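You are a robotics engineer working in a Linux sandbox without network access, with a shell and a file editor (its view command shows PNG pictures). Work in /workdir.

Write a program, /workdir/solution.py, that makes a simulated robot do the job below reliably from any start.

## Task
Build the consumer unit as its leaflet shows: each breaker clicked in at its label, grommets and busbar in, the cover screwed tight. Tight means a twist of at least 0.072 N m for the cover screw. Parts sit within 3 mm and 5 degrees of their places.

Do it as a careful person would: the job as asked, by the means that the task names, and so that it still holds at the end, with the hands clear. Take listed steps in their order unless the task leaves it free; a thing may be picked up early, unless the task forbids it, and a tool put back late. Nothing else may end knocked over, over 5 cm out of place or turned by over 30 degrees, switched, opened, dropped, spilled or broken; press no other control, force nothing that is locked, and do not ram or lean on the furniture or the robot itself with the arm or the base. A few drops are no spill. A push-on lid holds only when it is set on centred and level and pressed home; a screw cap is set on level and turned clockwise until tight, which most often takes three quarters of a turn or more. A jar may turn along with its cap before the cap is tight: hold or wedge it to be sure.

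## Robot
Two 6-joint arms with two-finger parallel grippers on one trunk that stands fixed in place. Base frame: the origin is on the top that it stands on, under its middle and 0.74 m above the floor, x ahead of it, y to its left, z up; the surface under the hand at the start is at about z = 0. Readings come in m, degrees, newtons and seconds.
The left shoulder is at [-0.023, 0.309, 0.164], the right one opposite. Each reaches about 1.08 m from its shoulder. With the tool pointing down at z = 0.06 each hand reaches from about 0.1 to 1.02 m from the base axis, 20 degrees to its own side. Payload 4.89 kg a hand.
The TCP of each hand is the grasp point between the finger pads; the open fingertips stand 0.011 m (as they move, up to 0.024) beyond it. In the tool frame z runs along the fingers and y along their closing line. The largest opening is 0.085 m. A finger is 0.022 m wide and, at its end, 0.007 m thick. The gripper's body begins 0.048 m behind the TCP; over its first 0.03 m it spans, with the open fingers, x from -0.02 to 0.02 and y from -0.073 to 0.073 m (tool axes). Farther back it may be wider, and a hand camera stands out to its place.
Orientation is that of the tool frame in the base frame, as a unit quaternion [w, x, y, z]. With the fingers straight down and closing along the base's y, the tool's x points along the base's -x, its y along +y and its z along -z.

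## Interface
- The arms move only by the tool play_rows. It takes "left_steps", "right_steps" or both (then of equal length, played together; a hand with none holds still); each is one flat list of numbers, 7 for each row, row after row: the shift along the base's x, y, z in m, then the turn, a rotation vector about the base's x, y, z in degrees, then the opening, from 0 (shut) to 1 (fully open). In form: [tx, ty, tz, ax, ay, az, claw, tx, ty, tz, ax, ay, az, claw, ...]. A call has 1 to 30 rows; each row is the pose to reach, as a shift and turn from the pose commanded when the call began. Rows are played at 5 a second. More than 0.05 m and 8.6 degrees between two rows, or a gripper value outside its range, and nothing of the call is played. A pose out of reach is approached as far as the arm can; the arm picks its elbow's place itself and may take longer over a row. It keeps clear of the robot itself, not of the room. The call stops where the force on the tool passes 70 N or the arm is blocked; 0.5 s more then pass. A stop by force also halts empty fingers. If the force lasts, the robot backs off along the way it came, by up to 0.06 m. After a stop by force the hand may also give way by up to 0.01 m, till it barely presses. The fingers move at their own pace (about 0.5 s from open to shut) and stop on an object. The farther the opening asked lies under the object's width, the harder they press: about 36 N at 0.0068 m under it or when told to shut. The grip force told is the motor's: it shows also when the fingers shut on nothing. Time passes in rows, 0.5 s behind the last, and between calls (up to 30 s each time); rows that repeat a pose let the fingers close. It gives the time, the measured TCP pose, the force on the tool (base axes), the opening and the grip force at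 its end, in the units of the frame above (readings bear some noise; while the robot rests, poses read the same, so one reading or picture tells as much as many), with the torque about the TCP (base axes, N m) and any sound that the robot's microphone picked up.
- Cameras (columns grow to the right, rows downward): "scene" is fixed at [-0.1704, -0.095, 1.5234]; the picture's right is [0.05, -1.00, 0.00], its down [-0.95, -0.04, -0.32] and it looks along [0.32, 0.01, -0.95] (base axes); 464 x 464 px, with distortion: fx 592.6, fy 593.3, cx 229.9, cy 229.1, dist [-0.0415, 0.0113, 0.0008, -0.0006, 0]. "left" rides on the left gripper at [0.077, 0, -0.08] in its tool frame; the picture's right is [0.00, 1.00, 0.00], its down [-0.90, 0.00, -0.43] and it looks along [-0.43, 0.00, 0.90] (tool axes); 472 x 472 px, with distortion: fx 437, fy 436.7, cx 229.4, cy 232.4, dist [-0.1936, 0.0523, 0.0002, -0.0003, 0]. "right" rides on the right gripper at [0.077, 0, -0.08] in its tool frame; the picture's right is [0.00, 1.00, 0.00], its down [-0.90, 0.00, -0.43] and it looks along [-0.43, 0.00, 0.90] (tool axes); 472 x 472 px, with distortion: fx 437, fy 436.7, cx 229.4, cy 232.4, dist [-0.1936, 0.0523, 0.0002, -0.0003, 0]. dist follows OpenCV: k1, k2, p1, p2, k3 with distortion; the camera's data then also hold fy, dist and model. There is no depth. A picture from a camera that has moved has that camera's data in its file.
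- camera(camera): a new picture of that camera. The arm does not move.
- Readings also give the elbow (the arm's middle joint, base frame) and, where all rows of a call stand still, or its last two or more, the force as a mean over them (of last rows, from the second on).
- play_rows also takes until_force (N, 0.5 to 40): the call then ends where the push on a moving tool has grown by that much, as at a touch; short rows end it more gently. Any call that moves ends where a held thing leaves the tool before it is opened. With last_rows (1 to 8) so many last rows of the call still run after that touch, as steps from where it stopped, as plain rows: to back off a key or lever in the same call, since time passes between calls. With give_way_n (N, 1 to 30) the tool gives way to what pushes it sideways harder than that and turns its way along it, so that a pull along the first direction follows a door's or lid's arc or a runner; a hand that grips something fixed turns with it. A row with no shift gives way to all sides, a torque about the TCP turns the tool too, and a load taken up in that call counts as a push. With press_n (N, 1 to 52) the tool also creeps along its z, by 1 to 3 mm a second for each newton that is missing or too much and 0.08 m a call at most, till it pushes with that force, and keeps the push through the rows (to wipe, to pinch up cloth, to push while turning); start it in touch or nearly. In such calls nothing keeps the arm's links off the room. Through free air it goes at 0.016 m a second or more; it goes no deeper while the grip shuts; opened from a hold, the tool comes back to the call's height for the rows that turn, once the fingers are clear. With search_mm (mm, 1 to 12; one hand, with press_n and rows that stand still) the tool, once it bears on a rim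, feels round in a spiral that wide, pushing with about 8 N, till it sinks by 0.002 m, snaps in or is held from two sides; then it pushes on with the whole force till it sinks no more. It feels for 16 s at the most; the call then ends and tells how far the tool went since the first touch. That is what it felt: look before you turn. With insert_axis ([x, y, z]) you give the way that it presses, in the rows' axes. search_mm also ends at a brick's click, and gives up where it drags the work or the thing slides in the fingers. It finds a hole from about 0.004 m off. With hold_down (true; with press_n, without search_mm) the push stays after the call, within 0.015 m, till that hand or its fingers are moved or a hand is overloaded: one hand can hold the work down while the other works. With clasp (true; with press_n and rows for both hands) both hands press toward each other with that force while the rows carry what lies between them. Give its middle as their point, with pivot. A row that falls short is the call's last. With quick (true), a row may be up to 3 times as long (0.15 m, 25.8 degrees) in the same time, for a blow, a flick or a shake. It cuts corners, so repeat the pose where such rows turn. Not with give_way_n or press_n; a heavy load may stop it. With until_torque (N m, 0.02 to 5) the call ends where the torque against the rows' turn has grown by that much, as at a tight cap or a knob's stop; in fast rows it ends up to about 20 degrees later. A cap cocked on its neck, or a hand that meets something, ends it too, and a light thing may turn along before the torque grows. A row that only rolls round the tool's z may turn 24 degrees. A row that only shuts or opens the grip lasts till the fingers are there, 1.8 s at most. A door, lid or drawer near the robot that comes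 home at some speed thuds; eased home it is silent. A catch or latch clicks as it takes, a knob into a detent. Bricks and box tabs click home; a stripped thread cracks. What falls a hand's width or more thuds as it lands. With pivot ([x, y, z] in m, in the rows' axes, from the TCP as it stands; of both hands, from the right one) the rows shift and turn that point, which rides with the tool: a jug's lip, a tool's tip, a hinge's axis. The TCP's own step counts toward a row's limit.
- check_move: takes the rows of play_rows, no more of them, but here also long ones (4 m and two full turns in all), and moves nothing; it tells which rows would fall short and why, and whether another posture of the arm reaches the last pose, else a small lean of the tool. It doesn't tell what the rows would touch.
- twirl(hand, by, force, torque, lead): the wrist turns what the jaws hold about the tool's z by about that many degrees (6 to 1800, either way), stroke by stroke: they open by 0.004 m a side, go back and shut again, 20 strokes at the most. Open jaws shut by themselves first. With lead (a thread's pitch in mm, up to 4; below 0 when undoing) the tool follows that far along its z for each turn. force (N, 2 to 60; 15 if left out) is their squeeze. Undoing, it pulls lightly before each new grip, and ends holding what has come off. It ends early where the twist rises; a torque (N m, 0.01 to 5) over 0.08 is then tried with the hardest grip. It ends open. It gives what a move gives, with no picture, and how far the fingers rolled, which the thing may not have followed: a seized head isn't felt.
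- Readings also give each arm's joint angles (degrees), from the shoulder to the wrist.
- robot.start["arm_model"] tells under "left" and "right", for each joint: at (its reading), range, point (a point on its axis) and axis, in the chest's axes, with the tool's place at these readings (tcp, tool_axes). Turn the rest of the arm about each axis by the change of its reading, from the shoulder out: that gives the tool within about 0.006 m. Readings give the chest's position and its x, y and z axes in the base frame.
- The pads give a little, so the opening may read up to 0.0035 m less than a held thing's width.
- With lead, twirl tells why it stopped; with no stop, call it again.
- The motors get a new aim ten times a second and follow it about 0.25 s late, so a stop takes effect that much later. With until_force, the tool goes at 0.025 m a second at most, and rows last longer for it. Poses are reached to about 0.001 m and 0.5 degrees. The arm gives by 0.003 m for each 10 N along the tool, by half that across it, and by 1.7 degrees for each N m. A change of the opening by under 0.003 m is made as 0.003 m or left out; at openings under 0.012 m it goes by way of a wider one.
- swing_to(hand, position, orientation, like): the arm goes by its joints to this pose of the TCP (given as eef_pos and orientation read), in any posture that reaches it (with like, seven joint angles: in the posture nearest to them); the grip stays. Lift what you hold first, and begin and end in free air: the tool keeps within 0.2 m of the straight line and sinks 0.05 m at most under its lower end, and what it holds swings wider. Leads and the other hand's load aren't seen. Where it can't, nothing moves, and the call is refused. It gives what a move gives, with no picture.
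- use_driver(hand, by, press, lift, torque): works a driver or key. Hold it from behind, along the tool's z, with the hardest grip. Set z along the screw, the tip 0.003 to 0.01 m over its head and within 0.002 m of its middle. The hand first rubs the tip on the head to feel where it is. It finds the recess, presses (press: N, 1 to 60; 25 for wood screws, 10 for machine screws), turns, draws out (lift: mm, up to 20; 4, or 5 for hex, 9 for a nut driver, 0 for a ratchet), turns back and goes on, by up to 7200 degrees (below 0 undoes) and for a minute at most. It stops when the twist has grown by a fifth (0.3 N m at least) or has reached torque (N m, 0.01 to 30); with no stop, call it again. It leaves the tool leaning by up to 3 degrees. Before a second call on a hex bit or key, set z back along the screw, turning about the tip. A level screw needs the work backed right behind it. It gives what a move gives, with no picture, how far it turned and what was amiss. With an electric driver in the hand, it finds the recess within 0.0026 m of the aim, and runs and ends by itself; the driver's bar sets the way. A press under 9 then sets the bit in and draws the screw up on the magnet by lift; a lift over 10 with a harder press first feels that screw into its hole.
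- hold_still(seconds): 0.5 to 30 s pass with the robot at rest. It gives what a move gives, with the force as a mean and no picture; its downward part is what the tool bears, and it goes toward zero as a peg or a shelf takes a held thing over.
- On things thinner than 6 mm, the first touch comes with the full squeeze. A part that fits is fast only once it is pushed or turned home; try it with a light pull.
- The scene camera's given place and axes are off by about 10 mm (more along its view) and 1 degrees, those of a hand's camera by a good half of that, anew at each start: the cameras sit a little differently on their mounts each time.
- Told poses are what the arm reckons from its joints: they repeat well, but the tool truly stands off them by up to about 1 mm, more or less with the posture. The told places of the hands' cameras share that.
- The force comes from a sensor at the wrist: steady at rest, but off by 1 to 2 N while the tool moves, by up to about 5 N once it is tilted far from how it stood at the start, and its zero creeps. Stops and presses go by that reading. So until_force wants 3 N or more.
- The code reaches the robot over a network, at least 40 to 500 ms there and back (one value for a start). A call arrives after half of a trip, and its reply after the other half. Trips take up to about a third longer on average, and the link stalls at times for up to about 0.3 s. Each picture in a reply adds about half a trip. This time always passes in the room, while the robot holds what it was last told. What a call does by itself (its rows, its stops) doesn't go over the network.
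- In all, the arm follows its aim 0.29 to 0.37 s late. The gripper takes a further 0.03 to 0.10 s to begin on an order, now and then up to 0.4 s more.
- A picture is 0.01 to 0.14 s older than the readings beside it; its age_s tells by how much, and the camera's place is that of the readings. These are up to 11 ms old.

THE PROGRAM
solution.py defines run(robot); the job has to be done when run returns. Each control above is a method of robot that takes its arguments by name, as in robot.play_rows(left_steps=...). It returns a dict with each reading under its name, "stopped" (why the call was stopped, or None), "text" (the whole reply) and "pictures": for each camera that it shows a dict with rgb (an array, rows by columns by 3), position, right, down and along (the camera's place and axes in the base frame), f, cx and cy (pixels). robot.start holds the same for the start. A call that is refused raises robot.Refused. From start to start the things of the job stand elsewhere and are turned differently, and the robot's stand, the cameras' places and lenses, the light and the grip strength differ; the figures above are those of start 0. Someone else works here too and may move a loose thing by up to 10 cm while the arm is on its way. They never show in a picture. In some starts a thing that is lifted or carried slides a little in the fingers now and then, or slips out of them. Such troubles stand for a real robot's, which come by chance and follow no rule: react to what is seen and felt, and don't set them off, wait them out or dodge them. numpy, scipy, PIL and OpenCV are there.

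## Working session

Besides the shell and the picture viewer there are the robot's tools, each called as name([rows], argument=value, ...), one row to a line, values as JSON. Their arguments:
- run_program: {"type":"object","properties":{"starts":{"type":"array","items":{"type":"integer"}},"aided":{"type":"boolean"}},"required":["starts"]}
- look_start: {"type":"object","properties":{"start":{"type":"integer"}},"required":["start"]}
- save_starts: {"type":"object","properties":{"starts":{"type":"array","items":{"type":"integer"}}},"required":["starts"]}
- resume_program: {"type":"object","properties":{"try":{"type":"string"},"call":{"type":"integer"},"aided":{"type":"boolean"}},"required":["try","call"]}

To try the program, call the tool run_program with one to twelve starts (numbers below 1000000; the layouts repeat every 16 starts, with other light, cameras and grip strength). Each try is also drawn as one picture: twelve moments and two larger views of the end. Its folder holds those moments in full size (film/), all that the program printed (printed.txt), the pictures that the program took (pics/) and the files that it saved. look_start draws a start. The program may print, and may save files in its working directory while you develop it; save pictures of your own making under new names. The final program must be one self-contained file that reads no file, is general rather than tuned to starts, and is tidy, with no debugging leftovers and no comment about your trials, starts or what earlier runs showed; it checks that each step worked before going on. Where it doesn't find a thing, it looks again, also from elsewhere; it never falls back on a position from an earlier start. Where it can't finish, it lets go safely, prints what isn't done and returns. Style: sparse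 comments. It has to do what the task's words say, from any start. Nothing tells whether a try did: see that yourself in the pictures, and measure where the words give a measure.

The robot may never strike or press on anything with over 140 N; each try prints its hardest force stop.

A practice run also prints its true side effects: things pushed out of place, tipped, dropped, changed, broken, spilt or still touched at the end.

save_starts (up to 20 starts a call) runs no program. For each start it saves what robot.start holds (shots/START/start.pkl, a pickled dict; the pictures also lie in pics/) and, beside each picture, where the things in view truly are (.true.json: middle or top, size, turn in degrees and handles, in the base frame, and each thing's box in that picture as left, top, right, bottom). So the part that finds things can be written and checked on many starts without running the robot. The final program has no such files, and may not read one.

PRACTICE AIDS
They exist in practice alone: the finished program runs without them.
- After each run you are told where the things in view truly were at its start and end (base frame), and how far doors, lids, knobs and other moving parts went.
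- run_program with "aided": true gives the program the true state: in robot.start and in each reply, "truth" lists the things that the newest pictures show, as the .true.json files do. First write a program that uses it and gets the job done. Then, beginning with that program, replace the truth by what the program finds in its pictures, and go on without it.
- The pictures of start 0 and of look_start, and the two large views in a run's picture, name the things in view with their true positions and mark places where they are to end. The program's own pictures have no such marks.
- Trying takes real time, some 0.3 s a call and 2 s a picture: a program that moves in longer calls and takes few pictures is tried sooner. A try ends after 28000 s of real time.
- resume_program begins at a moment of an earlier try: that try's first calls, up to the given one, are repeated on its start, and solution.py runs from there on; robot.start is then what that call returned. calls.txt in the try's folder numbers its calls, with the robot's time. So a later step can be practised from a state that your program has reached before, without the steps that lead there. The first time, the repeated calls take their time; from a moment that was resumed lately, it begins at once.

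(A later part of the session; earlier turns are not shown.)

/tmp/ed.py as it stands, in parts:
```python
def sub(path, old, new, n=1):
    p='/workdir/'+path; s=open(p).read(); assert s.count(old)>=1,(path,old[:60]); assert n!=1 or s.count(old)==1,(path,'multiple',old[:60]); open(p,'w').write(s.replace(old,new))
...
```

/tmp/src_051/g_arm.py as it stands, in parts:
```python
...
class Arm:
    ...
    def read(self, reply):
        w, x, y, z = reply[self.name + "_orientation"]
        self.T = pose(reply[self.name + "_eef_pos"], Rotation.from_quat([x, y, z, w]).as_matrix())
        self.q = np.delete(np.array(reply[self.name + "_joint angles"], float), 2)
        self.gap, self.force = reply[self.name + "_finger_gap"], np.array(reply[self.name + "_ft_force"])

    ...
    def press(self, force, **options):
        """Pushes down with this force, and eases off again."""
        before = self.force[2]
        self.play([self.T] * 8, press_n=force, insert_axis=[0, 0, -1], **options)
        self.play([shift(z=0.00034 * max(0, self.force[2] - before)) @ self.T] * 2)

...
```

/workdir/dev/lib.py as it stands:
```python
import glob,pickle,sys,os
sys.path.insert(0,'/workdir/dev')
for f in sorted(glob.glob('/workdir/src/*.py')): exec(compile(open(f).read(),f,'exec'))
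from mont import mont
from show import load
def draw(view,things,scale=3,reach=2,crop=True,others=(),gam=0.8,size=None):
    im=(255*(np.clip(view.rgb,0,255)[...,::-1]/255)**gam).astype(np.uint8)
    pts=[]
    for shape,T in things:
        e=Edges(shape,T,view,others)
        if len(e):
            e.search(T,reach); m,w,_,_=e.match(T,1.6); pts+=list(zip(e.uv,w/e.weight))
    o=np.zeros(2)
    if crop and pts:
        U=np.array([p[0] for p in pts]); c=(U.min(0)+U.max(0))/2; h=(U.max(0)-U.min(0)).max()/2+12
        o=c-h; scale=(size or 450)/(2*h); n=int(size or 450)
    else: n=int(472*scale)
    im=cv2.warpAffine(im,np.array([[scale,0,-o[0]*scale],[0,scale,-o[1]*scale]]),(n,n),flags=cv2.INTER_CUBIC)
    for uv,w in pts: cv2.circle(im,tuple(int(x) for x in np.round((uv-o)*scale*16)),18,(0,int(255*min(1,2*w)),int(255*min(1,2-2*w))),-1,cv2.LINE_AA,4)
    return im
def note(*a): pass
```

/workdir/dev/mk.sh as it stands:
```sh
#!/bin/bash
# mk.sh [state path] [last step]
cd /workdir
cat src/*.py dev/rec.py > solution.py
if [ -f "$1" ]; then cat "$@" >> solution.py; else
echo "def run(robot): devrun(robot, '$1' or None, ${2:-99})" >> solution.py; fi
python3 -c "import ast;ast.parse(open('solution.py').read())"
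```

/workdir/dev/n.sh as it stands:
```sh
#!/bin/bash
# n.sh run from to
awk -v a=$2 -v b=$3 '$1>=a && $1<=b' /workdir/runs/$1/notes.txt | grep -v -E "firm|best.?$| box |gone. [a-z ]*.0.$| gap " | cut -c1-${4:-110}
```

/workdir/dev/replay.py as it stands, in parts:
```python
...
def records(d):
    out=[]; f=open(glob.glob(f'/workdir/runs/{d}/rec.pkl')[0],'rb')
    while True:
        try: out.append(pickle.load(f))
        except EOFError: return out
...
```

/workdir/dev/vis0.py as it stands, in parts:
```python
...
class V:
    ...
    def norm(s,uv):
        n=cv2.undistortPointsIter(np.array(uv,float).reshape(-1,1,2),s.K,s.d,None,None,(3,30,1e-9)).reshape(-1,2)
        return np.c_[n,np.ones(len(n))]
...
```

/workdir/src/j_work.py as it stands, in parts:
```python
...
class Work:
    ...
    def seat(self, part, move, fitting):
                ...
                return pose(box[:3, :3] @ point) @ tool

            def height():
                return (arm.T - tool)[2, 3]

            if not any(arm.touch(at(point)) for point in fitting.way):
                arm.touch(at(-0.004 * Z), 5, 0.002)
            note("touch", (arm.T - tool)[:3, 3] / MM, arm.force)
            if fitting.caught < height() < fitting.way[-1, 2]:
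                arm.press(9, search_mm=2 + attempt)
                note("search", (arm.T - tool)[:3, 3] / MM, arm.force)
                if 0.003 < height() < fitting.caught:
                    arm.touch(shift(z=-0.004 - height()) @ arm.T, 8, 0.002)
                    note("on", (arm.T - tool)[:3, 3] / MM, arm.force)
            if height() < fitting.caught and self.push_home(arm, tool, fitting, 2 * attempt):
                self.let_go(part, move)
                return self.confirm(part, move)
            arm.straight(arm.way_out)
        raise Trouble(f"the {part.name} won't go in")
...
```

run_program(starts=[137,138,139,140,141,142,143,144], aided=true)

```text
start 137: the program ran to its end; ended at 1408 s after 484 calls; force stops 0; side effects: none; picture: runs/055_start137/film.png
truly, at the start (base frame, m): comb busbar middle [0.182, -0.067, 0.005], turned 8.0 degrees; cable grommet middle [0.175, 0.071, 0.015], turned -124.0 degrees; consumer unit cover middle [0.378, 0.325, 0.013], turned -85.0 degrees; main switch middle [0.295, -0.41, 0.018], turned 44.0 degrees; earth leakage breaker middle [0.158, -0.141, 0.018], turned -133.0 degrees; oven breaker middle [0.144, -0.228, 0.041], turned -75.0 degrees; hob breaker middle [0.299, -0.155, 0.041], turned -84.0 degrees; socket breaker middle [0.348, -0.307, 0.041], turned -100.0 degrees; fan breaker middle [0.267, -0.227, 0.041], turned -111.0 degrees; lighting breaker middle [0.387, -0.253, 0.041], turned -68.0 degrees; blanking piece middle [0.189, -0.3, 0.036], turned -96.0 degrees; cover screw middle [0.259, 0.364, 0.004], turned 175.0 degrees; cover screw middle [0.142, 0.307, 0.003], turned -107.0 degrees; electric cross screwdriver middle [0.508, -0.229, 0.159], turned -71.0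 degrees; way bar (green end pushed in: it drives in; red: o middle [0.503, -0.231, 0.108], slid to 0.005 (shut -0.005, open 0.005); electric cross screwdriver shaft middle [0.508, -0.229, 0.055], turned to 0.0 degrees (shut 0.0, open 360.0)
truly, at the end (base frame, m): cable grommet middle [0.429, -0.025, 0.067], turned -90.0 degrees; cable grommet middle [0.429, 0.035, 0.067], turned -91.0 degrees; cable grommet middle [0.429, 0.095, 0.067], turned -90.0 degrees; consumer unit cover middle [0.355, 0.035, 0.09], turned -90.0 degrees; main switch middle [0.355, 0.107, 0.058], turned -90.0 degrees; earth leakage breaker middle [0.355, 0.071, 0.058], turned -90.0 degrees; oven breaker middle [0.355, 0.044, 0.058], turned -90.0 degrees; hob breaker middle [0.355, 0.026, 0.058], turned -90.0 degrees; socket breaker middle [0.355, 0.008, 0.058], turned -90.0 degrees; fan breaker middle [0.355, -0.01, 0.058], turned -90.0 degrees; lighting breaker middle [0.355, -0.028, 0.058], turned -90.0 degrees; blanking piece middle [0.355, -0.046, 0.053], turned 90.0 degrees; cover screw middle [0.355, -0.069, 0.081], turned -179.0 degrees; cover screw middle [0.355, 0.139, 0.081], turned -42.0 degrees
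truly, parts that move: way bar (green end pushed in: it drives in; red: o slides from -5 (shut) to 5 (open) mm: 5 at the start, 5 to 5 on the way, 5 at the end; electric cross screwdriver shaft turns from 0 (shut) to 360 (open) degrees: 0 at the start, 0 to 0 on the way, 0 at the end

start 138: the program ran to its end; ended at 1274 s after 477 calls; force stops 0; side effects: none; picture: runs/055_start138/film.png
truly, at the start (base frame, m): comb busbar middle [0.16, -0.05, 0.014], turned 83.0 degrees; cable grommet middle [0.12, 0.23, 0.015], turned 90.0 degrees; cable grommet middle [0.11, 0.147, 0.015], turned 113.0 degrees; cable grommet middle [0.247, 0.092, 0.015], turned -47.0 degrees; consumer unit cover middle [0.341, 0.286, 0.013], turned -90.0 degrees; main switch middle [0.09, -0.161, 0.018], turned -116.0 degrees; earth leakage breaker middle [0.252, -0.164, 0.041], turned -163.0 degrees; oven breaker middle [0.189, -0.317, 0.041], turned -96.0 degrees; hob breaker middle [0.387, -0.206, 0.041], turned -110.0 degrees; socket breaker middle [0.396, -0.415, 0.041], turned -59.0 degrees; fan breaker middle [0.342, -0.299, 0.041], turned -92.0 degrees; lighting breaker middle [0.266, -0.253, 0.041], turned -101.0 degrees; blanking piece middle [0.266, -0.397, 0.036], turned -78.0 degrees; cover screw middle [0.071, 0.319, 0.003], turned 160.0 degrees; electric cross screwdriver middle [0.482, -0.29, 0.159], turned -84.0 degrees; way bar (green end pushed in: it drives in; red: o middle [0.478, -0.291, 0.108], slid to 0.005 (shut -0.005, open 0.005)
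truly, at the end (base frame, m): consumer unit cover middle [0.355, -0.015, 0.09], turned -90.0 degrees; main switch middle [0.355, 0.057, 0.058], turned -90.0 degrees; earth leakage breaker middle [0.355, 0.021, 0.058], turned -90.0 degrees; oven breaker middle [0.355, -0.006, 0.058], turned -90.0 degrees; hob breaker middle [0.355, -0.024, 0.058], turned -90.0 degrees; socket breaker middle [0.355, -0.042, 0.058], turned -89.0 degrees; fan breaker middle [0.355, -0.06, 0.058], turned -90.0 degrees; lighting breaker middle [0.355, -0.078, 0.058], turned -90.0 degrees; blanking piece middle [0.355, -0.096, 0.053], turned 90.0 degrees; cover screw middle [0.355, -0.119, 0.081], turned 132.0 degrees
truly, parts that move: way bar (green end pushed in: it drives in; red: o slides from -5 (shut) to 5 (open) mm: 5 at the start, 5 to 5 on the way, 5 at the end; electric cross screwdriver shaft turns from 0 (shut) to 360 (open) degrees: 0 at the start, 0 to 0 on the way, 0 at the end

start 139: the program ran to its end; ended at 1278 s after 475 calls; force stops 0; side effects: none; picture: runs/055_start139/film.png
truly, at the start (base frame, m): comb busbar middle [0.094, -0.014, 0.014], turned -74.0 degrees; cable grommet middle [0.147, 0.28, 0.015], turned 123.0 degrees; cable grommet middle [0.147, 0.209, 0.015], turned -80.0 degrees; consumer unit cover middle [0.362, 0.267, 0.013], turned -96.0 degrees; main switch middle [0.482, -0.426, 0.018], turned 27.0 degrees; earth leakage breaker middle [0.142, -0.157, 0.018], turned 19.0 degrees; oven breaker middle [0.306, -0.311, 0.041], turned -82.0 degrees; hob breaker middle [0.361, -0.208, 0.041], turned -70.0 degrees; socket breaker middle [0.328, -0.422, 0.041], turned -95.0 degrees; fan breaker middle [0.186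, -0.273, 0.041], turned -108.0 degrees; lighting breaker middle [0.392, -0.271, 0.041], turned -89.0 degrees; blanking piece middle [0.186, -0.333, 0.036], turned -109.0 degrees; consumer unit leaflet middle [0.61, 0.075, 0.133], turned -93.0 degrees; electric cross screwdriver middle [0.491, -0.283, 0.159], turned -101.0 degrees; way bar (green end pushed in: it drives in; red: o middle [0.487, -0.282, 0.108], slid to 0.005 (shut -0.005, open 0.005); tool block middle [0.492, -0.283, 0.035], turned -101.0 degrees
truly, at the end (base frame, m): cable grommet middle [0.429, 0.045, 0.067], turned 90.0 degrees; cable grommet middle [0.428, -0.015, 0.067], turned 90.0 degrees; cable grommet middle [0.429, -0.074, 0.067], turned -90.0 degrees; consumer unit cover middle [0.355, -0.015, 0.09], turned -90.0 degrees; main switch middle [0.355, 0.057, 0.058], turned -90.0 degrees; earth leakage breaker middle [0.355, 0.021, 0.058], turned -90.0 degrees; oven breaker middle [0.355, -0.006, 0.058], turned -90.0 degrees; hob breaker middle [0.355, -0.024, 0.058], turned -90.0 degrees; socket breaker middle [0.355, -0.042, 0.058], turned -90.0 degrees; fan breaker middle [0.355, -0.06, 0.058], turned -90.0 degrees; lighting breaker middle [0.355, -0.078, 0.058], turned -90.0 degrees; blanking piece middle [0.355, -0.096, 0.053], turned 90.0 degrees; cover screw middle [0.355, 0.089, 0.081], turned -49.0 degrees
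truly, parts that move: way bar (green end pushed in: it drives in; red: o slides from -5 (shut) to 5 (open) mm: 5 at the start, 5 to 5 on the way, 5 at the end; electric cross screwdriver shaft turns from 0 (shut) to 360 (open) degrees: 0 at the start, 0 to 0 on the way, 0 at the end

start 140: the program ran to its end; ended at 1307 s after 471 calls; force stops 0; side effects: none; picture: runs/055_start140/film.png
truly, at the start (base frame, m): comb busbar middle [0.129, -0.042, 0.014], turned -33.0 degrees; cable grommet middle [0.097, 0.177, 0.015], turned -2.0 degrees; cable grommet middle [0.175, 0.155, 0.015], turned -164.0 degrees; cable grommet middle [0.102, 0.025, 0.015], turned -148.0 degrees; consumer unit cover middle [0.374, 0.295, 0.013], turned -108.0 degrees; main switch middle [0.359, -0.318, 0.041], turned -87.0 degrees; earth leakage breaker middle [0.15, -0.212, 0.018], turned 172.0 degrees; oven breaker middle [0.183, -0.326, 0.041], turned -97.0 degrees; hob breaker middle [0.369, -0.203, 0.041], turned -87.0 degrees; socket breaker middle [0.355, -0.419, 0.041], turned -91.0 degrees; fan breaker middle [0.253, -0.274, 0.041], turned -96.0 degrees; lighting breaker middle [0.422, -0.264, 0.041], turned -89.0 degrees; blanking piece middle [0.336, -0.382, 0.036], turned -90.0 degrees; electric cross screwdriver middle [0.523, -0.306, 0.159], turned -94.0 degrees; consumer unit leaflet middle [0.603, 0.121, 0.133], turned -91.0 degrees; way bar (green end pushed in: it drives in; red: o middle [0.518, -0.306, 0.108], slid to 0.005 (shut -0.005, open 0.005)
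truly, at the end (base frame, m): consumer unit cover middle [0.355, -0.015, 0.09], turned -90.0 degrees; main switch middle [0.355, 0.057, 0.058], turned -90.0 degrees; earth leakage breaker middle [0.355, 0.021, 0.058], turned -90.0 degrees; oven breaker middle [0.355, -0.006, 0.058], turned -90.0 degrees; hob breaker middle [0.355, -0.024, 0.058], turned -90.0 degrees; socket breaker middle [0.355, -0.042, 0.058], turned -90.0 degrees; fan breaker middle [0.355, -0.06, 0.058], turned -90.0 degrees; lighting breaker middle [0.355, -0.078, 0.058], turned -90.0 degrees; blanking piece middle [0.355, -0.096, 0.053], turned -90.0 degrees; cover screw middle [0.355, -0.119, 0.081], turned 166.0 degrees
truly, parts that move: way bar (green end pushed in: it drives in; red: o slides from -5 (shut) to 5 (open) mm: 5 at the start, 5 to 5 on the way, 5 at the end; electric cross screwdriver shaft turns from 0 (shut) to 360 (open) degrees: 0 at the start, 0 to 0 on the way, 0 at the end

start 141: the program ran to its end; ended at 1355 s after 477 calls; force stops 0; side effects: none; picture: runs/055_start141/film.png
truly, at the start (base frame, m): comb busbar middle [0.21, -0.021, 0.021], turned -90.0 degrees; cable grommet middle [0.052, 0.154, 0.015], turned -49.0 degrees; cable grommet middle [0.292, 0.17, 0.015], turned 26.0 degrees; cable grommet middle [0.21, 0.1, 0.023], turned -90.0 degrees; consumer unit cover middle [0.415, 0.359, 0.013], turned 7.0 degrees; main switch middle [0.283, -0.449, 0.018], turned -133.0 degrees; earth leakage breaker middle [0.151, -0.184, 0.018], turned -108.0 degrees; oven breaker middle [0.228, -0.316, 0.041], turned -82.0 degrees; hob breaker middle [0.257, -0.184, 0.041], turned -102.0 degrees; socket breaker middle [0.353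, -0.312, 0.041], turned -103.0 degrees; fan breaker middle [0.258, -0.228, 0.041], turned -89.0 degrees; lighting breaker middle [0.359, -0.204, 0.041], turned -96.0 degrees; electric cross screwdriver middle [0.49, -0.275, 0.159], turned -123.0 degrees; way bar (green end pushed in: it drives in; red: o middle [0.486, -0.273, 0.108], slid to 0.005 (shut -0.005, open 0.005); consumer unit leaflet middle [0.614, 0.015, 0.133], turned -90.0 degrees; electric cross screwdriver shaft middle [0.491, -0.276, 0.055], turned to 0.0 degrees (shut 0.0, open 360.0)
truly, at the end (base frame, m): cable grommet middle [0.429, 0.045, 0.067], turned -91.0 degrees; cable grommet middle [0.429, -0.075, 0.067], turned 90.0 degrees; cable grommet middle [0.429, -0.015, 0.067], turned -90.0 degrees; consumer unit cover middle [0.355, -0.015, 0.09], turned -90.0 degrees; main switch middle [0.355, 0.057, 0.058], turned -90.0 degrees; earth leakage breaker middle [0.355, 0.021, 0.058], turned -90.0 degrees; oven breaker middle [0.355, -0.006, 0.058], turned -90.0 degrees; hob breaker middle [0.355, -0.024, 0.058], turned -90.0 degrees; socket breaker middle [0.355, -0.042, 0.058], turned -89.0 degrees; fan breaker middle [0.355, -0.06, 0.058], turned -90.0 degrees; lighting breaker middle [0.355, -0.078, 0.058], turned -90.0 degrees; blanking piece middle [0.355, -0.096, 0.053], turned 90.0 degrees; cover screw middle [0.355, 0.089, 0.081], turned -24.0 degrees
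truly, parts that move: way bar (green end pushed in: it drives in; red: o slides from -5 (shut) to 5 (open) mm: 5 at the start, 5 to 5 on the way, 5 at the end; electric cross screwdriver shaft turns from 0 (shut) to 360 (open) degrees: 0 at the start, 0 to 0 on the way, 0 at the end

start 142: the program ran to its end; ended at 1806 s after 623 calls; force stops 0; side effects: none; picture: runs/055_start142/film.png
truly, at the start (base frame, m): comb busbar middle [0.125, -0.204, 0.014], turned 132.0 degrees; cable grommet middle [0.118, -0.012, 0.015], turned -158.0 degrees; cable grommet middle [0.176, -0.111, 0.015], turned -113.0 degrees; cable grommet middle [0.06, -0.169, 0.015], turned -105.0 degrees; consumer unit cover middle [0.378, 0.077, 0.013], turned 113.0 degrees; main switch middle [0.414, -0.521, 0.041], turned -89.0 degrees; earth leakage breaker middle [0.216, -0.383, 0.018], turned 176.0 degrees; oven breaker middle [0.203, -0.524, 0.041], turned -82.0 degrees; hob breaker middle [0.438, -0.411, 0.041], turned -84.0 degrees; socket breaker middle [0.388, -0.582, 0.041], turned -112.0 degrees; fan breaker middle [0.221, -0.465, 0.041], turned -93.0 degrees; lighting breaker middle [0.362, -0.46, 0.041], turned -96.0 degrees; blanking piece middle [0.246, -0.582, 0.036], turned -92.0 degrees; consumer unit leaflet middle [0.612, -0.16, 0.133], turned -89.0 degrees; air vent middle [0.387, 0.298, 0.052], turned -90.0 degrees; flow meter middle [0.325, 0.3, 0.043], turned -90.0 degrees
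truly, at the end (base frame, m): consumer unit cover middle [0.355, -0.214, 0.09], turned -90.0 degrees; cover screw middle [0.355, -0.111, 0.081], turned 4.0 degrees
truly, parts that move: way bar (green end pushed in: it drives in; red: o slides from -5 (shut) to 5 (open) mm: 5 at the start, 5 to 5 on the way, 5 at the end; electric cross screwdriver shaft turns from 0 (shut) to 360 (open) degrees: 0 at the start, 0 to 0 on the way, 0 at the end

start 143: the program ran to its end; ended at 1327 s after 527 calls; force stops 0; side effects: none; picture: runs/055_start143/film.png
truly, at the start (base frame, m): comb busbar middle [0.187, -0.122, 0.014], turned -179.0 degrees; cable grommet middle [0.077, 0.11, 0.015], turned 39.0 degrees; cable grommet middle [0.131, 0.148, 0.015], turned 77.0 degrees; cable grommet middle [0.111, 0.058, 0.015], turned -94.0 degrees; consumer unit cover middle [0.355, 0.27, 0.013], turned -90.0 degrees; main switch middle [0.359, -0.322, 0.041], turned -94.0 degrees; earth leakage breaker middle [0.031, -0.141, 0.018], turned -66.0 degrees; oven breaker middle [0.143, -0.272, 0.041], turned -69.0 degrees; hob breaker middle [0.495, -0.175, 0.041], turned -89.0 degrees; socket breaker middle [0.255, -0.414, 0.041], turned -81.0 degrees; fan breaker middle [0.269, -0.196, 0.041], turned -106.0 degrees; lighting breaker middle [0.381, -0.22, 0.041], turned -94.0 degrees; blanking piece middle [0.213, -0.36, 0.036], turned -81.0 degrees; cover screw middle [0.165, 0.241, 0.003], turned -104.0 degrees; electric cross screwdriver middle [0.517, -0.307, 0.159], turned -112.0 degrees; consumer unit leaflet middle [0.564, 0.064, 0.133], turned -91.0 degrees
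truly, at the end (base frame, m): cable grommet middle [0.429, 0.045, 0.067], turned 90.0 degrees; cable grommet middle [0.429, -0.075, 0.067], turned 90.0 degrees; cable grommet middle [0.429, -0.015, 0.067], turned -90.0 degrees; consumer unit cover middle [0.355, -0.015, 0.09], turned -90.0 degrees; main switch middle [0.355, 0.057, 0.058], turned -90.0 degrees; earth leakage breaker middle [0.355, 0.021, 0.058], turned -90.0 degrees; oven breaker middle [0.355, -0.006, 0.058], turned -90.0 degrees; hob breaker middle [0.355, -0.024, 0.058], turned -90.0 degrees; socket breaker middle [0.355, -0.042, 0.058], turned -90.0 degrees; fan breaker middle [0.355, -0.06, 0.058], turned -90.0 degrees; lighting breaker middle [0.355, -0.078, 0.058], turned -90.0 degrees; blanking piece middle [0.355, -0.096, 0.053], turned 90.0 degrees; cover screw middle [0.355, -0.119, 0.081], turned 126.0 degrees; cover screw middle [0.355, 0.089, 0.081], turned -38.0 degrees
truly, parts that move: way bar (green end pushed in: it drives in; red: o slides from -5 (shut) to 5 (open) mm: 5 at the start, 5 to 5 on the way, 5 at the end; electric cross screwdriver shaft turns from 0 (shut) to 360 (open) degrees: 0 at the start, 0 to 0 on the way, 0 at the end

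start 144: the program ran to its end; ended at 1686 s after 581 calls; force stops 0; side effects: none; picture: runs/055_start144/film.png
truly, at the start (base frame, m): comb busbar middle [0.121, 0.03, 0.014], turned 97.0 degrees; cable grommet middle [0.248, 0.208, 0.015], turned -46.0 degrees; cable grommet middle [0.084, 0.134, 0.015], turned -62.0 degrees; cable grommet middle [0.175, 0.102, 0.015], turned 36.0 degrees; consumer unit cover middle [0.376, 0.268, 0.013], turned -92.0 degrees; main switch middle [0.485, -0.407, 0.018], turned 166.0 degrees; earth leakage breaker middle [0.183, -0.152, 0.018], turned 86.0 degrees; oven breaker middle [0.184, -0.325, 0.041], turned -94.0 degrees; hob breaker middle [0.436, -0.18, 0.041], turned -83.0 degrees; socket breaker middle [0.371, -0.32, 0.041], turned -82.0 degrees; fan breaker middle [0.188, -0.236, 0.041], turned -96.0 degrees; lighting breaker middle [0.303, -0.24, 0.041], turned -104.0 degrees; blanking piece middle [0.235, -0.376, 0.036], turned -106.0 degrees; cover screw middle [0.131, 0.235, 0.003], turned 109.0 degrees; electric cross screwdriver middle [0.492, -0.271, 0.159], turned -72.0 degrees; way bar (green end pushed in: it drives in; red: o middle [0.488, -0.273, 0.108], slid to 0.005 (shut -0.005, open 0.005)
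truly, at the end (base frame, m): consumer unit cover middle [0.356, -0.015, 0.09], turned -90.0 degrees; main switch middle [0.355, 0.057, 0.058], turned -90.0 degrees; earth leakage breaker middle [0.355, 0.021, 0.058], turned -90.0 degrees; oven breaker middle [0.355, -0.006, 0.058], turned -90.0 degrees; hob breaker middle [0.355, -0.024, 0.058], turned -90.0 degrees; socket breaker middle [0.355, -0.042, 0.058], turned -90.0 degrees; fan breaker middle [0.355, -0.06, 0.058], turned -90.0 degrees; lighting breaker middle [0.355, -0.078, 0.058], turned -90.0 degrees; blanking piece middle [0.355, -0.096, 0.053], turned -90.0 degrees; cover screw middle [0.355, -0.119, 0.081], turned 162.0 degrees
truly, parts that move: way bar (green end pushed in: it drives in; red: o slides from -5 (shut) to 5 (open) mm: 5 at the start, 5 to 5 on the way, 5 at the end; electric cross screwdriver shaft turns from 0 (shut) to 360 (open) degrees: 0 at the start, 0 to 0 on the way, 0 at the end
```

```bash
cd /workdir; cat dev/sum.sh; dev/sum.sh 055
```

```text
#!/bin/bash
# sum.sh NNN : troubles and ends of a batch
for d in /workdir/runs/$1_start*; do echo "--- ${d##*/}: $(tail -1 $d/notes.txt | cut -c1-120)"; grep -E "DROP|TROUBLE|again|search|gone. .*,.*,|fast| on |CRASH|FAILED" $d/notes.txt | cut -c1-120 | head -${2:-14}; done
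--- 055_start137: 482 == DONE 1401 961 128 378
101 search [0.62, -0.12, -0.28] [-0.2, -0.9, 0.4]
296 search [1.14, 2.16, 0.61] [0.3, -0.5, 0.8]
307 TROUBLE something is in the way of the busbar
314 search 3 [] [0.12, -0.11, 0.0] [-0.0, 1.0, -0.0]
--- 055_start138: 475 == DONE 1267 880 126 371
92 search [-0.36, -1.02, 0.26] [2.3, 2.7, 3.4]
112 search [0.07, 0.29, 0.34] [-0.5, -3.1, 0.7]
--- 055_start139: 473 == DONE 1271 893 142 364
--- 055_start140: 469 == DONE 1300 877 122 375
337 TROUBLE the screw has moved
--- 055_start141: 475 == DONE 1346 919 137 365
63 search [0.08, -0.42, -0.77] [-0.6, 0.7, 0.0]
158 TROUBLE the earth leakage breaker slipped
164 search 3 [] [0.14, -0.09, 0.02] [1.0, 0.0, -0.01]
324 search [-1.05, -1.86, -0.77] [-0.2, -0.4, 0.9]
--- 055_start142: 621 == DONE 1798 1194 219 386
78 TROUBLE the grommet slipped
84 search 3 ['grommet'] [0.42, -0.26, 0.02] [-0.04, -0.02, 1.0]
90 search 6 [] [0.4, -0.23, 0.03] [0.0, 0.01, 1.0]
109 search 3 [] [0.48, -0.31, 0.01] [-0.0, -0.01, 1.0]
155 search [-0.17, -0.78, -0.96] [0.0, -0.7, 0.8]
359 TROUBLE can't see how the blanking piece is held
371 search 3 [] [0.28, -0.49, 0.03] [-0.0, -0.0, 1.0]
379 TROUBLE the blanking piece slipped
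385 search 3 [] [0.33, -0.41, 0.03] [0.0, -0.0, 1.0]
436 search [0.5, -0.7, 9.5] [0.3, -1.5, 0.4]
442 search [1.3, 2.9, 9.7] [-0.5, -0.6, -0.5]
444 TROUBLE the cover has slid in the fingers
454 TROUBLE the cover has moved
461 search 3 [] [0.32, 0.01, 0.02] [0.08, -0.0, 1.0]
--- 055_start143: 525 == DONE 1319 905 120 372
--- 055_start144: 579 == DONE 1679 1127 177 374
84 search [-0.0, 0.43, 0.81] [-0.6, -0.1, 0.1]
127 TROUBLE there is no free way for the right arm
184 TROUBLE something is in the way of the earth leakage breaker
191 search 3 [] [0.13, -0.16, 0.02] [1.0, 0.0, 0.0]
357 search [-2.4, -0.6, 5.2] [-0.1, 0.2, 0.1]
364 search [-1.6, -0.4, 5.4] [-0.4, 0.9, 0.6]
371 search [-3.1, -0.4, 5.3] [0.0, 0.5, 0.7]
378 search [-2.9, -0.1, 5.2] [-0.3, 0.5, 0.9]
379 TROUBLE the blanking piece won't go in
```

```bash
cd /workdir/dev; cat > chk.py <<'E'
from replay import *
GOAL={'comb busbar':[(.32,-.018,.068)],'cable grommet':[(.4287,y,.067) for y in(-.06,0,.06)],'cover screw':[(.355,y,.081) for y in(-.104,.104)],'consumer unit cover':[(.355,0,.09)]}
for n,y in zip(['main switch','earth leakage breaker','oven breaker','hob breaker','socket breaker','fan breaker','lighting breaker'],[72,36,9,-9,-27,-45,-63]): GOAL[n]=[(.355,y/1000,.058)]
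GOAL['blanking piece']=[(.355,-.081,.053)]
for d in sorted(glob.glob(f'/workdir/runs/{sys.argv[1]}_start*')):
    recs=records(os.path.basename(d)); lay=int(d.split('start')[-1])%16; y0={3:.035,8:.035,9:.035,14:-.215}.get(lay,-.015); o=[]
    for n,gs in GOAL.items():
        for g in gs:
            g=np.array(g)+[0,y0,0]
            last=[t for _,_,r in recs for t in r.get('truth') or [] if t['name']==n and 'centre' in t and (len(gs)==1 or np.linalg.norm(t['centre']-g)<.02)][-1:]
            e=(last[0]['centre']-g)*1000 if last else np.full(3,999)
            if np.abs(e).max()>1.05 or n=='comb busbar': o.append(f'{n} {e.round(1)}')
    print(d[-12:],o)
E
python3 chk.py 055; cd ..; dev/n.sh 055_start144 340 400 110;  dev/n.sh 055_start142 425 470 110
```

```text
055_start137 ['comb busbar [ 0. -0.  0.]']
055_start138 ['comb busbar [0. 1. 0.]']
055_start139 ['comb busbar [0. 0. 0.]']
055_start140 ['comb busbar [0. 0. 0.]']
055_start141 ['comb busbar [0. 0. 0.]']
055_start142 ['comb busbar [ 0. -1.  0.]']
055_start143 ['comb busbar [0. 0. 0.]']
055_start144 ['comb busbar [0. 0. 0.]']
340 seated 0.64 140.8 [-0.0, 0.06, -0.11] 0.25
340 == 11 blanking piece 952 739
340 plan blanking piece left True 0.65 1.0
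344 locate blanking piece 0.83 [-0.64, 0.27, 0.06] 0.41 
347 locate blanking piece 0.75 [-0.09, 0.13, 0.31] 0.17 
347 down [0.66, 0.21, -0.37] 0.23
352 in hand 0.82 [-1.4, -0.52, 0.05] [-0.41, -0.62, -0.22]
355 touch [-0.3, -0.5, 60.3] [0.2, -0.5, 1.3]
357 search [-2.4, -0.6, 5.2] [-0.1, 0.2, 0.1]
359 in hand 0.84 [-0.28, -0.0, 0.02] [0.06, -0.22, -0.16]
362 touch [0.6, -0.5, 60.0] [-0.6, 0.1, 0.2]
364 search [-1.6, -0.4, 5.4] [-0.4, 0.9, 0.6]
366 in hand 0.83 [-0.38, 0.03, -0.01] [-0.02, -0.11, -0.03]
369 touch [0.6, -0.1, 60.4] [-0.9, -0.3, 1.6]
371 search [-3.1, -0.4, 5.3] [0.0, 0.5, 0.7]
373 in hand 0.84 [0.06, -0.06, -0.0] [-0.06, -0.14, -0.0]
376 touch [-0.0, -0.3, 60.1] [-0.3, 0.3, 1.4]
378 search [-2.9, -0.1, 5.2] [-0.3, 0.5, 0.9]
379 TROUBLE the blanking piece won't go in
382 in hand 0.73 [0.14, 1.65, 0.23] [0.12, -0.04, 0.04]
384 set [-0.2, -0.21, 0.36]
386 plan blanking piece right True 0.44 1.0
389 locate blanking piece 0.86 [0.09, -0.39, 0.2] 0.34 
392 locate blanking piece 0.76 [0.35, -0.38, 0.05] 0.46 
392 down [0.24, -0.27, 0.41] 0.49
396 in hand 0.73 [-0.04, 0.65, -0.32] [-0.21, 0.49, 0.14]
400 touch [0.01, -0.21, 0.61] [-0.3, 0.0, 1.2]
427 locate cover 0.54 [-0.41, -0.36, 0.22] 0.13 
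427 down [1.31, 0.27, -0.11] 0.37
432 in hand 0.54 [-0.15, 0.06, 0.28] [0.43, -0.33, 0.03]
434 touch [-0.3, 0.5, 14.0] [0.3, -0.6, -1.5]
436 search [0.5, -0.7, 9.5] [0.3, -1.5, 0.4]
438 in hand 0.5 [1.45, -0.04, -0.66] [0.33, 2.7, 0.04]
440 touch [0.1, 0.3, 14.9] [0.5, 0.1, -2.0]
442 search [1.3, 2.9, 9.7] [-0.5, -0.6, -0.5]
444 in hand 0.54 [2.02, 0.03, -0.99] [0.2, 3.8, 0.1]
444 TROUBLE the cover has slid in the fingers
448 in hand 0.52 [1.66, 0.5, -0.06] [-0.5, 3.0, 0.3]
450 set [-0.5, -0.2, 5.6]
452 plan cover right True 1.07 1.0
454 locate cover 0.38 [-3.2, 1.0, 0.4] 1.94 
454 TROUBLE the cover has moved
461    best (('cover',), np.float64(0.78), [0.323, 0.013, 0.022])
461 search 3 [] [0.32, 0.01, 0.02] [0.08, -0.0, 1.0]
461 plan cover right True 1.06 1.0
463 locate cover 0.66 [0.26, -0.17, -0.05] 0.0866 
466 locate cover 0.72 [1.87, -0.15, 0.1] 0.25 
466 down [-1.36, -0.59, -0.02] 0.58
```

```bash
cd /workdir; python3 - <<'E'
exec(open('/tmp/ed.py').read())
sub('src/j_work.py','''            if fitting.caught < height() < fitting.way[-1, 2]:
                arm.press(9, search_mm=2 + attempt)
''','''            limit = fitting.way[-1, 2]
            while fitting.caught < height() < limit:
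                limit = height() - 0.01
                arm.press(9, search_mm=2 + attempt)
''')
E
dev/mk.sh '055_start144/state_10*' 11; ls runs/055_start144 | grep state_10
```

```text
state_10_340.pkl
```

resume_program(try="055_start144", call=340, aided=true)

```text
start 144: the program ran to its end; ended at 1014 s after 22 calls; force stops 0; side effects: none; picture: runs/056_start144/film.png
truly, at the start (base frame, m): comb busbar middle [0.121, 0.03, 0.014], turned 97.0 degrees; cable grommet middle [0.248, 0.208, 0.015], turned -46.0 degrees; cable grommet middle [0.084, 0.134, 0.015], turned -62.0 degrees; cable grommet middle [0.175, 0.102, 0.015], turned 36.0 degrees; consumer unit cover middle [0.376, 0.268, 0.013], turned -92.0 degrees; main switch middle [0.485, -0.407, 0.018], turned 166.0 degrees; earth leakage breaker middle [0.183, -0.152, 0.018], turned 86.0 degrees; oven breaker middle [0.184, -0.325, 0.041], turned -94.0 degrees; hob breaker middle [0.436, -0.18, 0.041], turned -83.0 degrees; socket breaker middle [0.371, -0.32, 0.041], turned -82.0 degrees; fan breaker middle [0.188, -0.236, 0.041], turned -96.0 degrees; lighting breaker middle [0.303, -0.24, 0.041], turned -104.0 degrees; blanking piece middle [0.235, -0.376, 0.036], turned -106.0 degrees; cover screw middle [0.131, 0.235, 0.003], turned 109.0 degrees; electric cross screwdriver middle [0.492, -0.271, 0.159], turned -72.0 degrees; way bar (green end pushed in: it drives in; red: o middle [0.488, -0.273, 0.108], slid to 0.005 (shut -0.005, open 0.005)
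truly, at the end (base frame, m): comb busbar middle [0.121, 0.03, 0.014], turned 97.0 degrees; cable grommet middle [0.429, -0.075, 0.067], turned 90.0 degrees; cable grommet middle [0.429, 0.045, 0.067], turned -90.0 degrees; cable grommet middle [0.429, -0.015, 0.067], turned -89.0 degrees; consumer unit cover middle [0.376, 0.268, 0.013], turned -92.0 degrees; main switch middle [0.355, 0.057, 0.058], turned -90.0 degrees; earth leakage breaker middle [0.355, 0.021, 0.058], turned -90.0 degrees; oven breaker middle [0.355, -0.006, 0.058], turned -90.0 degrees; hob breaker middle [0.355, -0.024, 0.058], turned -90.0 degrees; socket breaker middle [0.355, -0.042, 0.058], turned -90.0 degrees; fan breaker middle [0.355, -0.06, 0.058], turned -90.0 degrees; lighting breaker middle [0.355, -0.078, 0.058], turned -90.0 degrees; blanking piece middle [0.355, -0.096, 0.053], turned 90.0 degrees; cover screw middle [0.176, 0.471, 0.003], turned -19.0 degrees; cover screw middle [0.131, 0.235, 0.003], turned 109.0 degrees; electric cross screwdriver middle [0.492, -0.271, 0.159], turned -72.0 degrees
truly, parts that move: way bar (green end pushed in: it drives in; red: o slides from -5 (shut) to 5 (open) mm: 5 at the start, 5 to 5 on the way, 5 at the end; electric cross screwdriver shaft turns from 0 (shut) to 360 (open) degrees: 0 at the start, 0 to 0 on the way, 0 at the end
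```

```bash
cd /workdir; dev/n.sh 056_start144 340 400 110; dev/mk.sh
```

```text
340 == 11 blanking piece 0 0
340 plan blanking piece left True 0.65 1.0
344 locate blanking piece 0.84 [-0.48, 0.1, -0.0] 0.43 
347 locate blanking piece 0.72 [-0.14, 0.18, 0.28] 0.34 
347 down [0.02, 0.14, 0.51] 0.51
352 in hand 0.83 [-1.6, -0.71, -0.14] [-0.12, -0.69, -0.17]
355 touch [0.5, -0.4, 60.4] [0.5, -0.2, 1.9]
357 search [-0.66, 0.15, 1.34] [-0.3, 0.1, 1.0]
359 press [-0.06, -0.05, -0.16] [-0.3, -1.2, 6.5] snap
362 seated 0.8 141.6 [-0.24, 0.07, -0.39] 0.29
362 == DONE 1014 31 3 117
```

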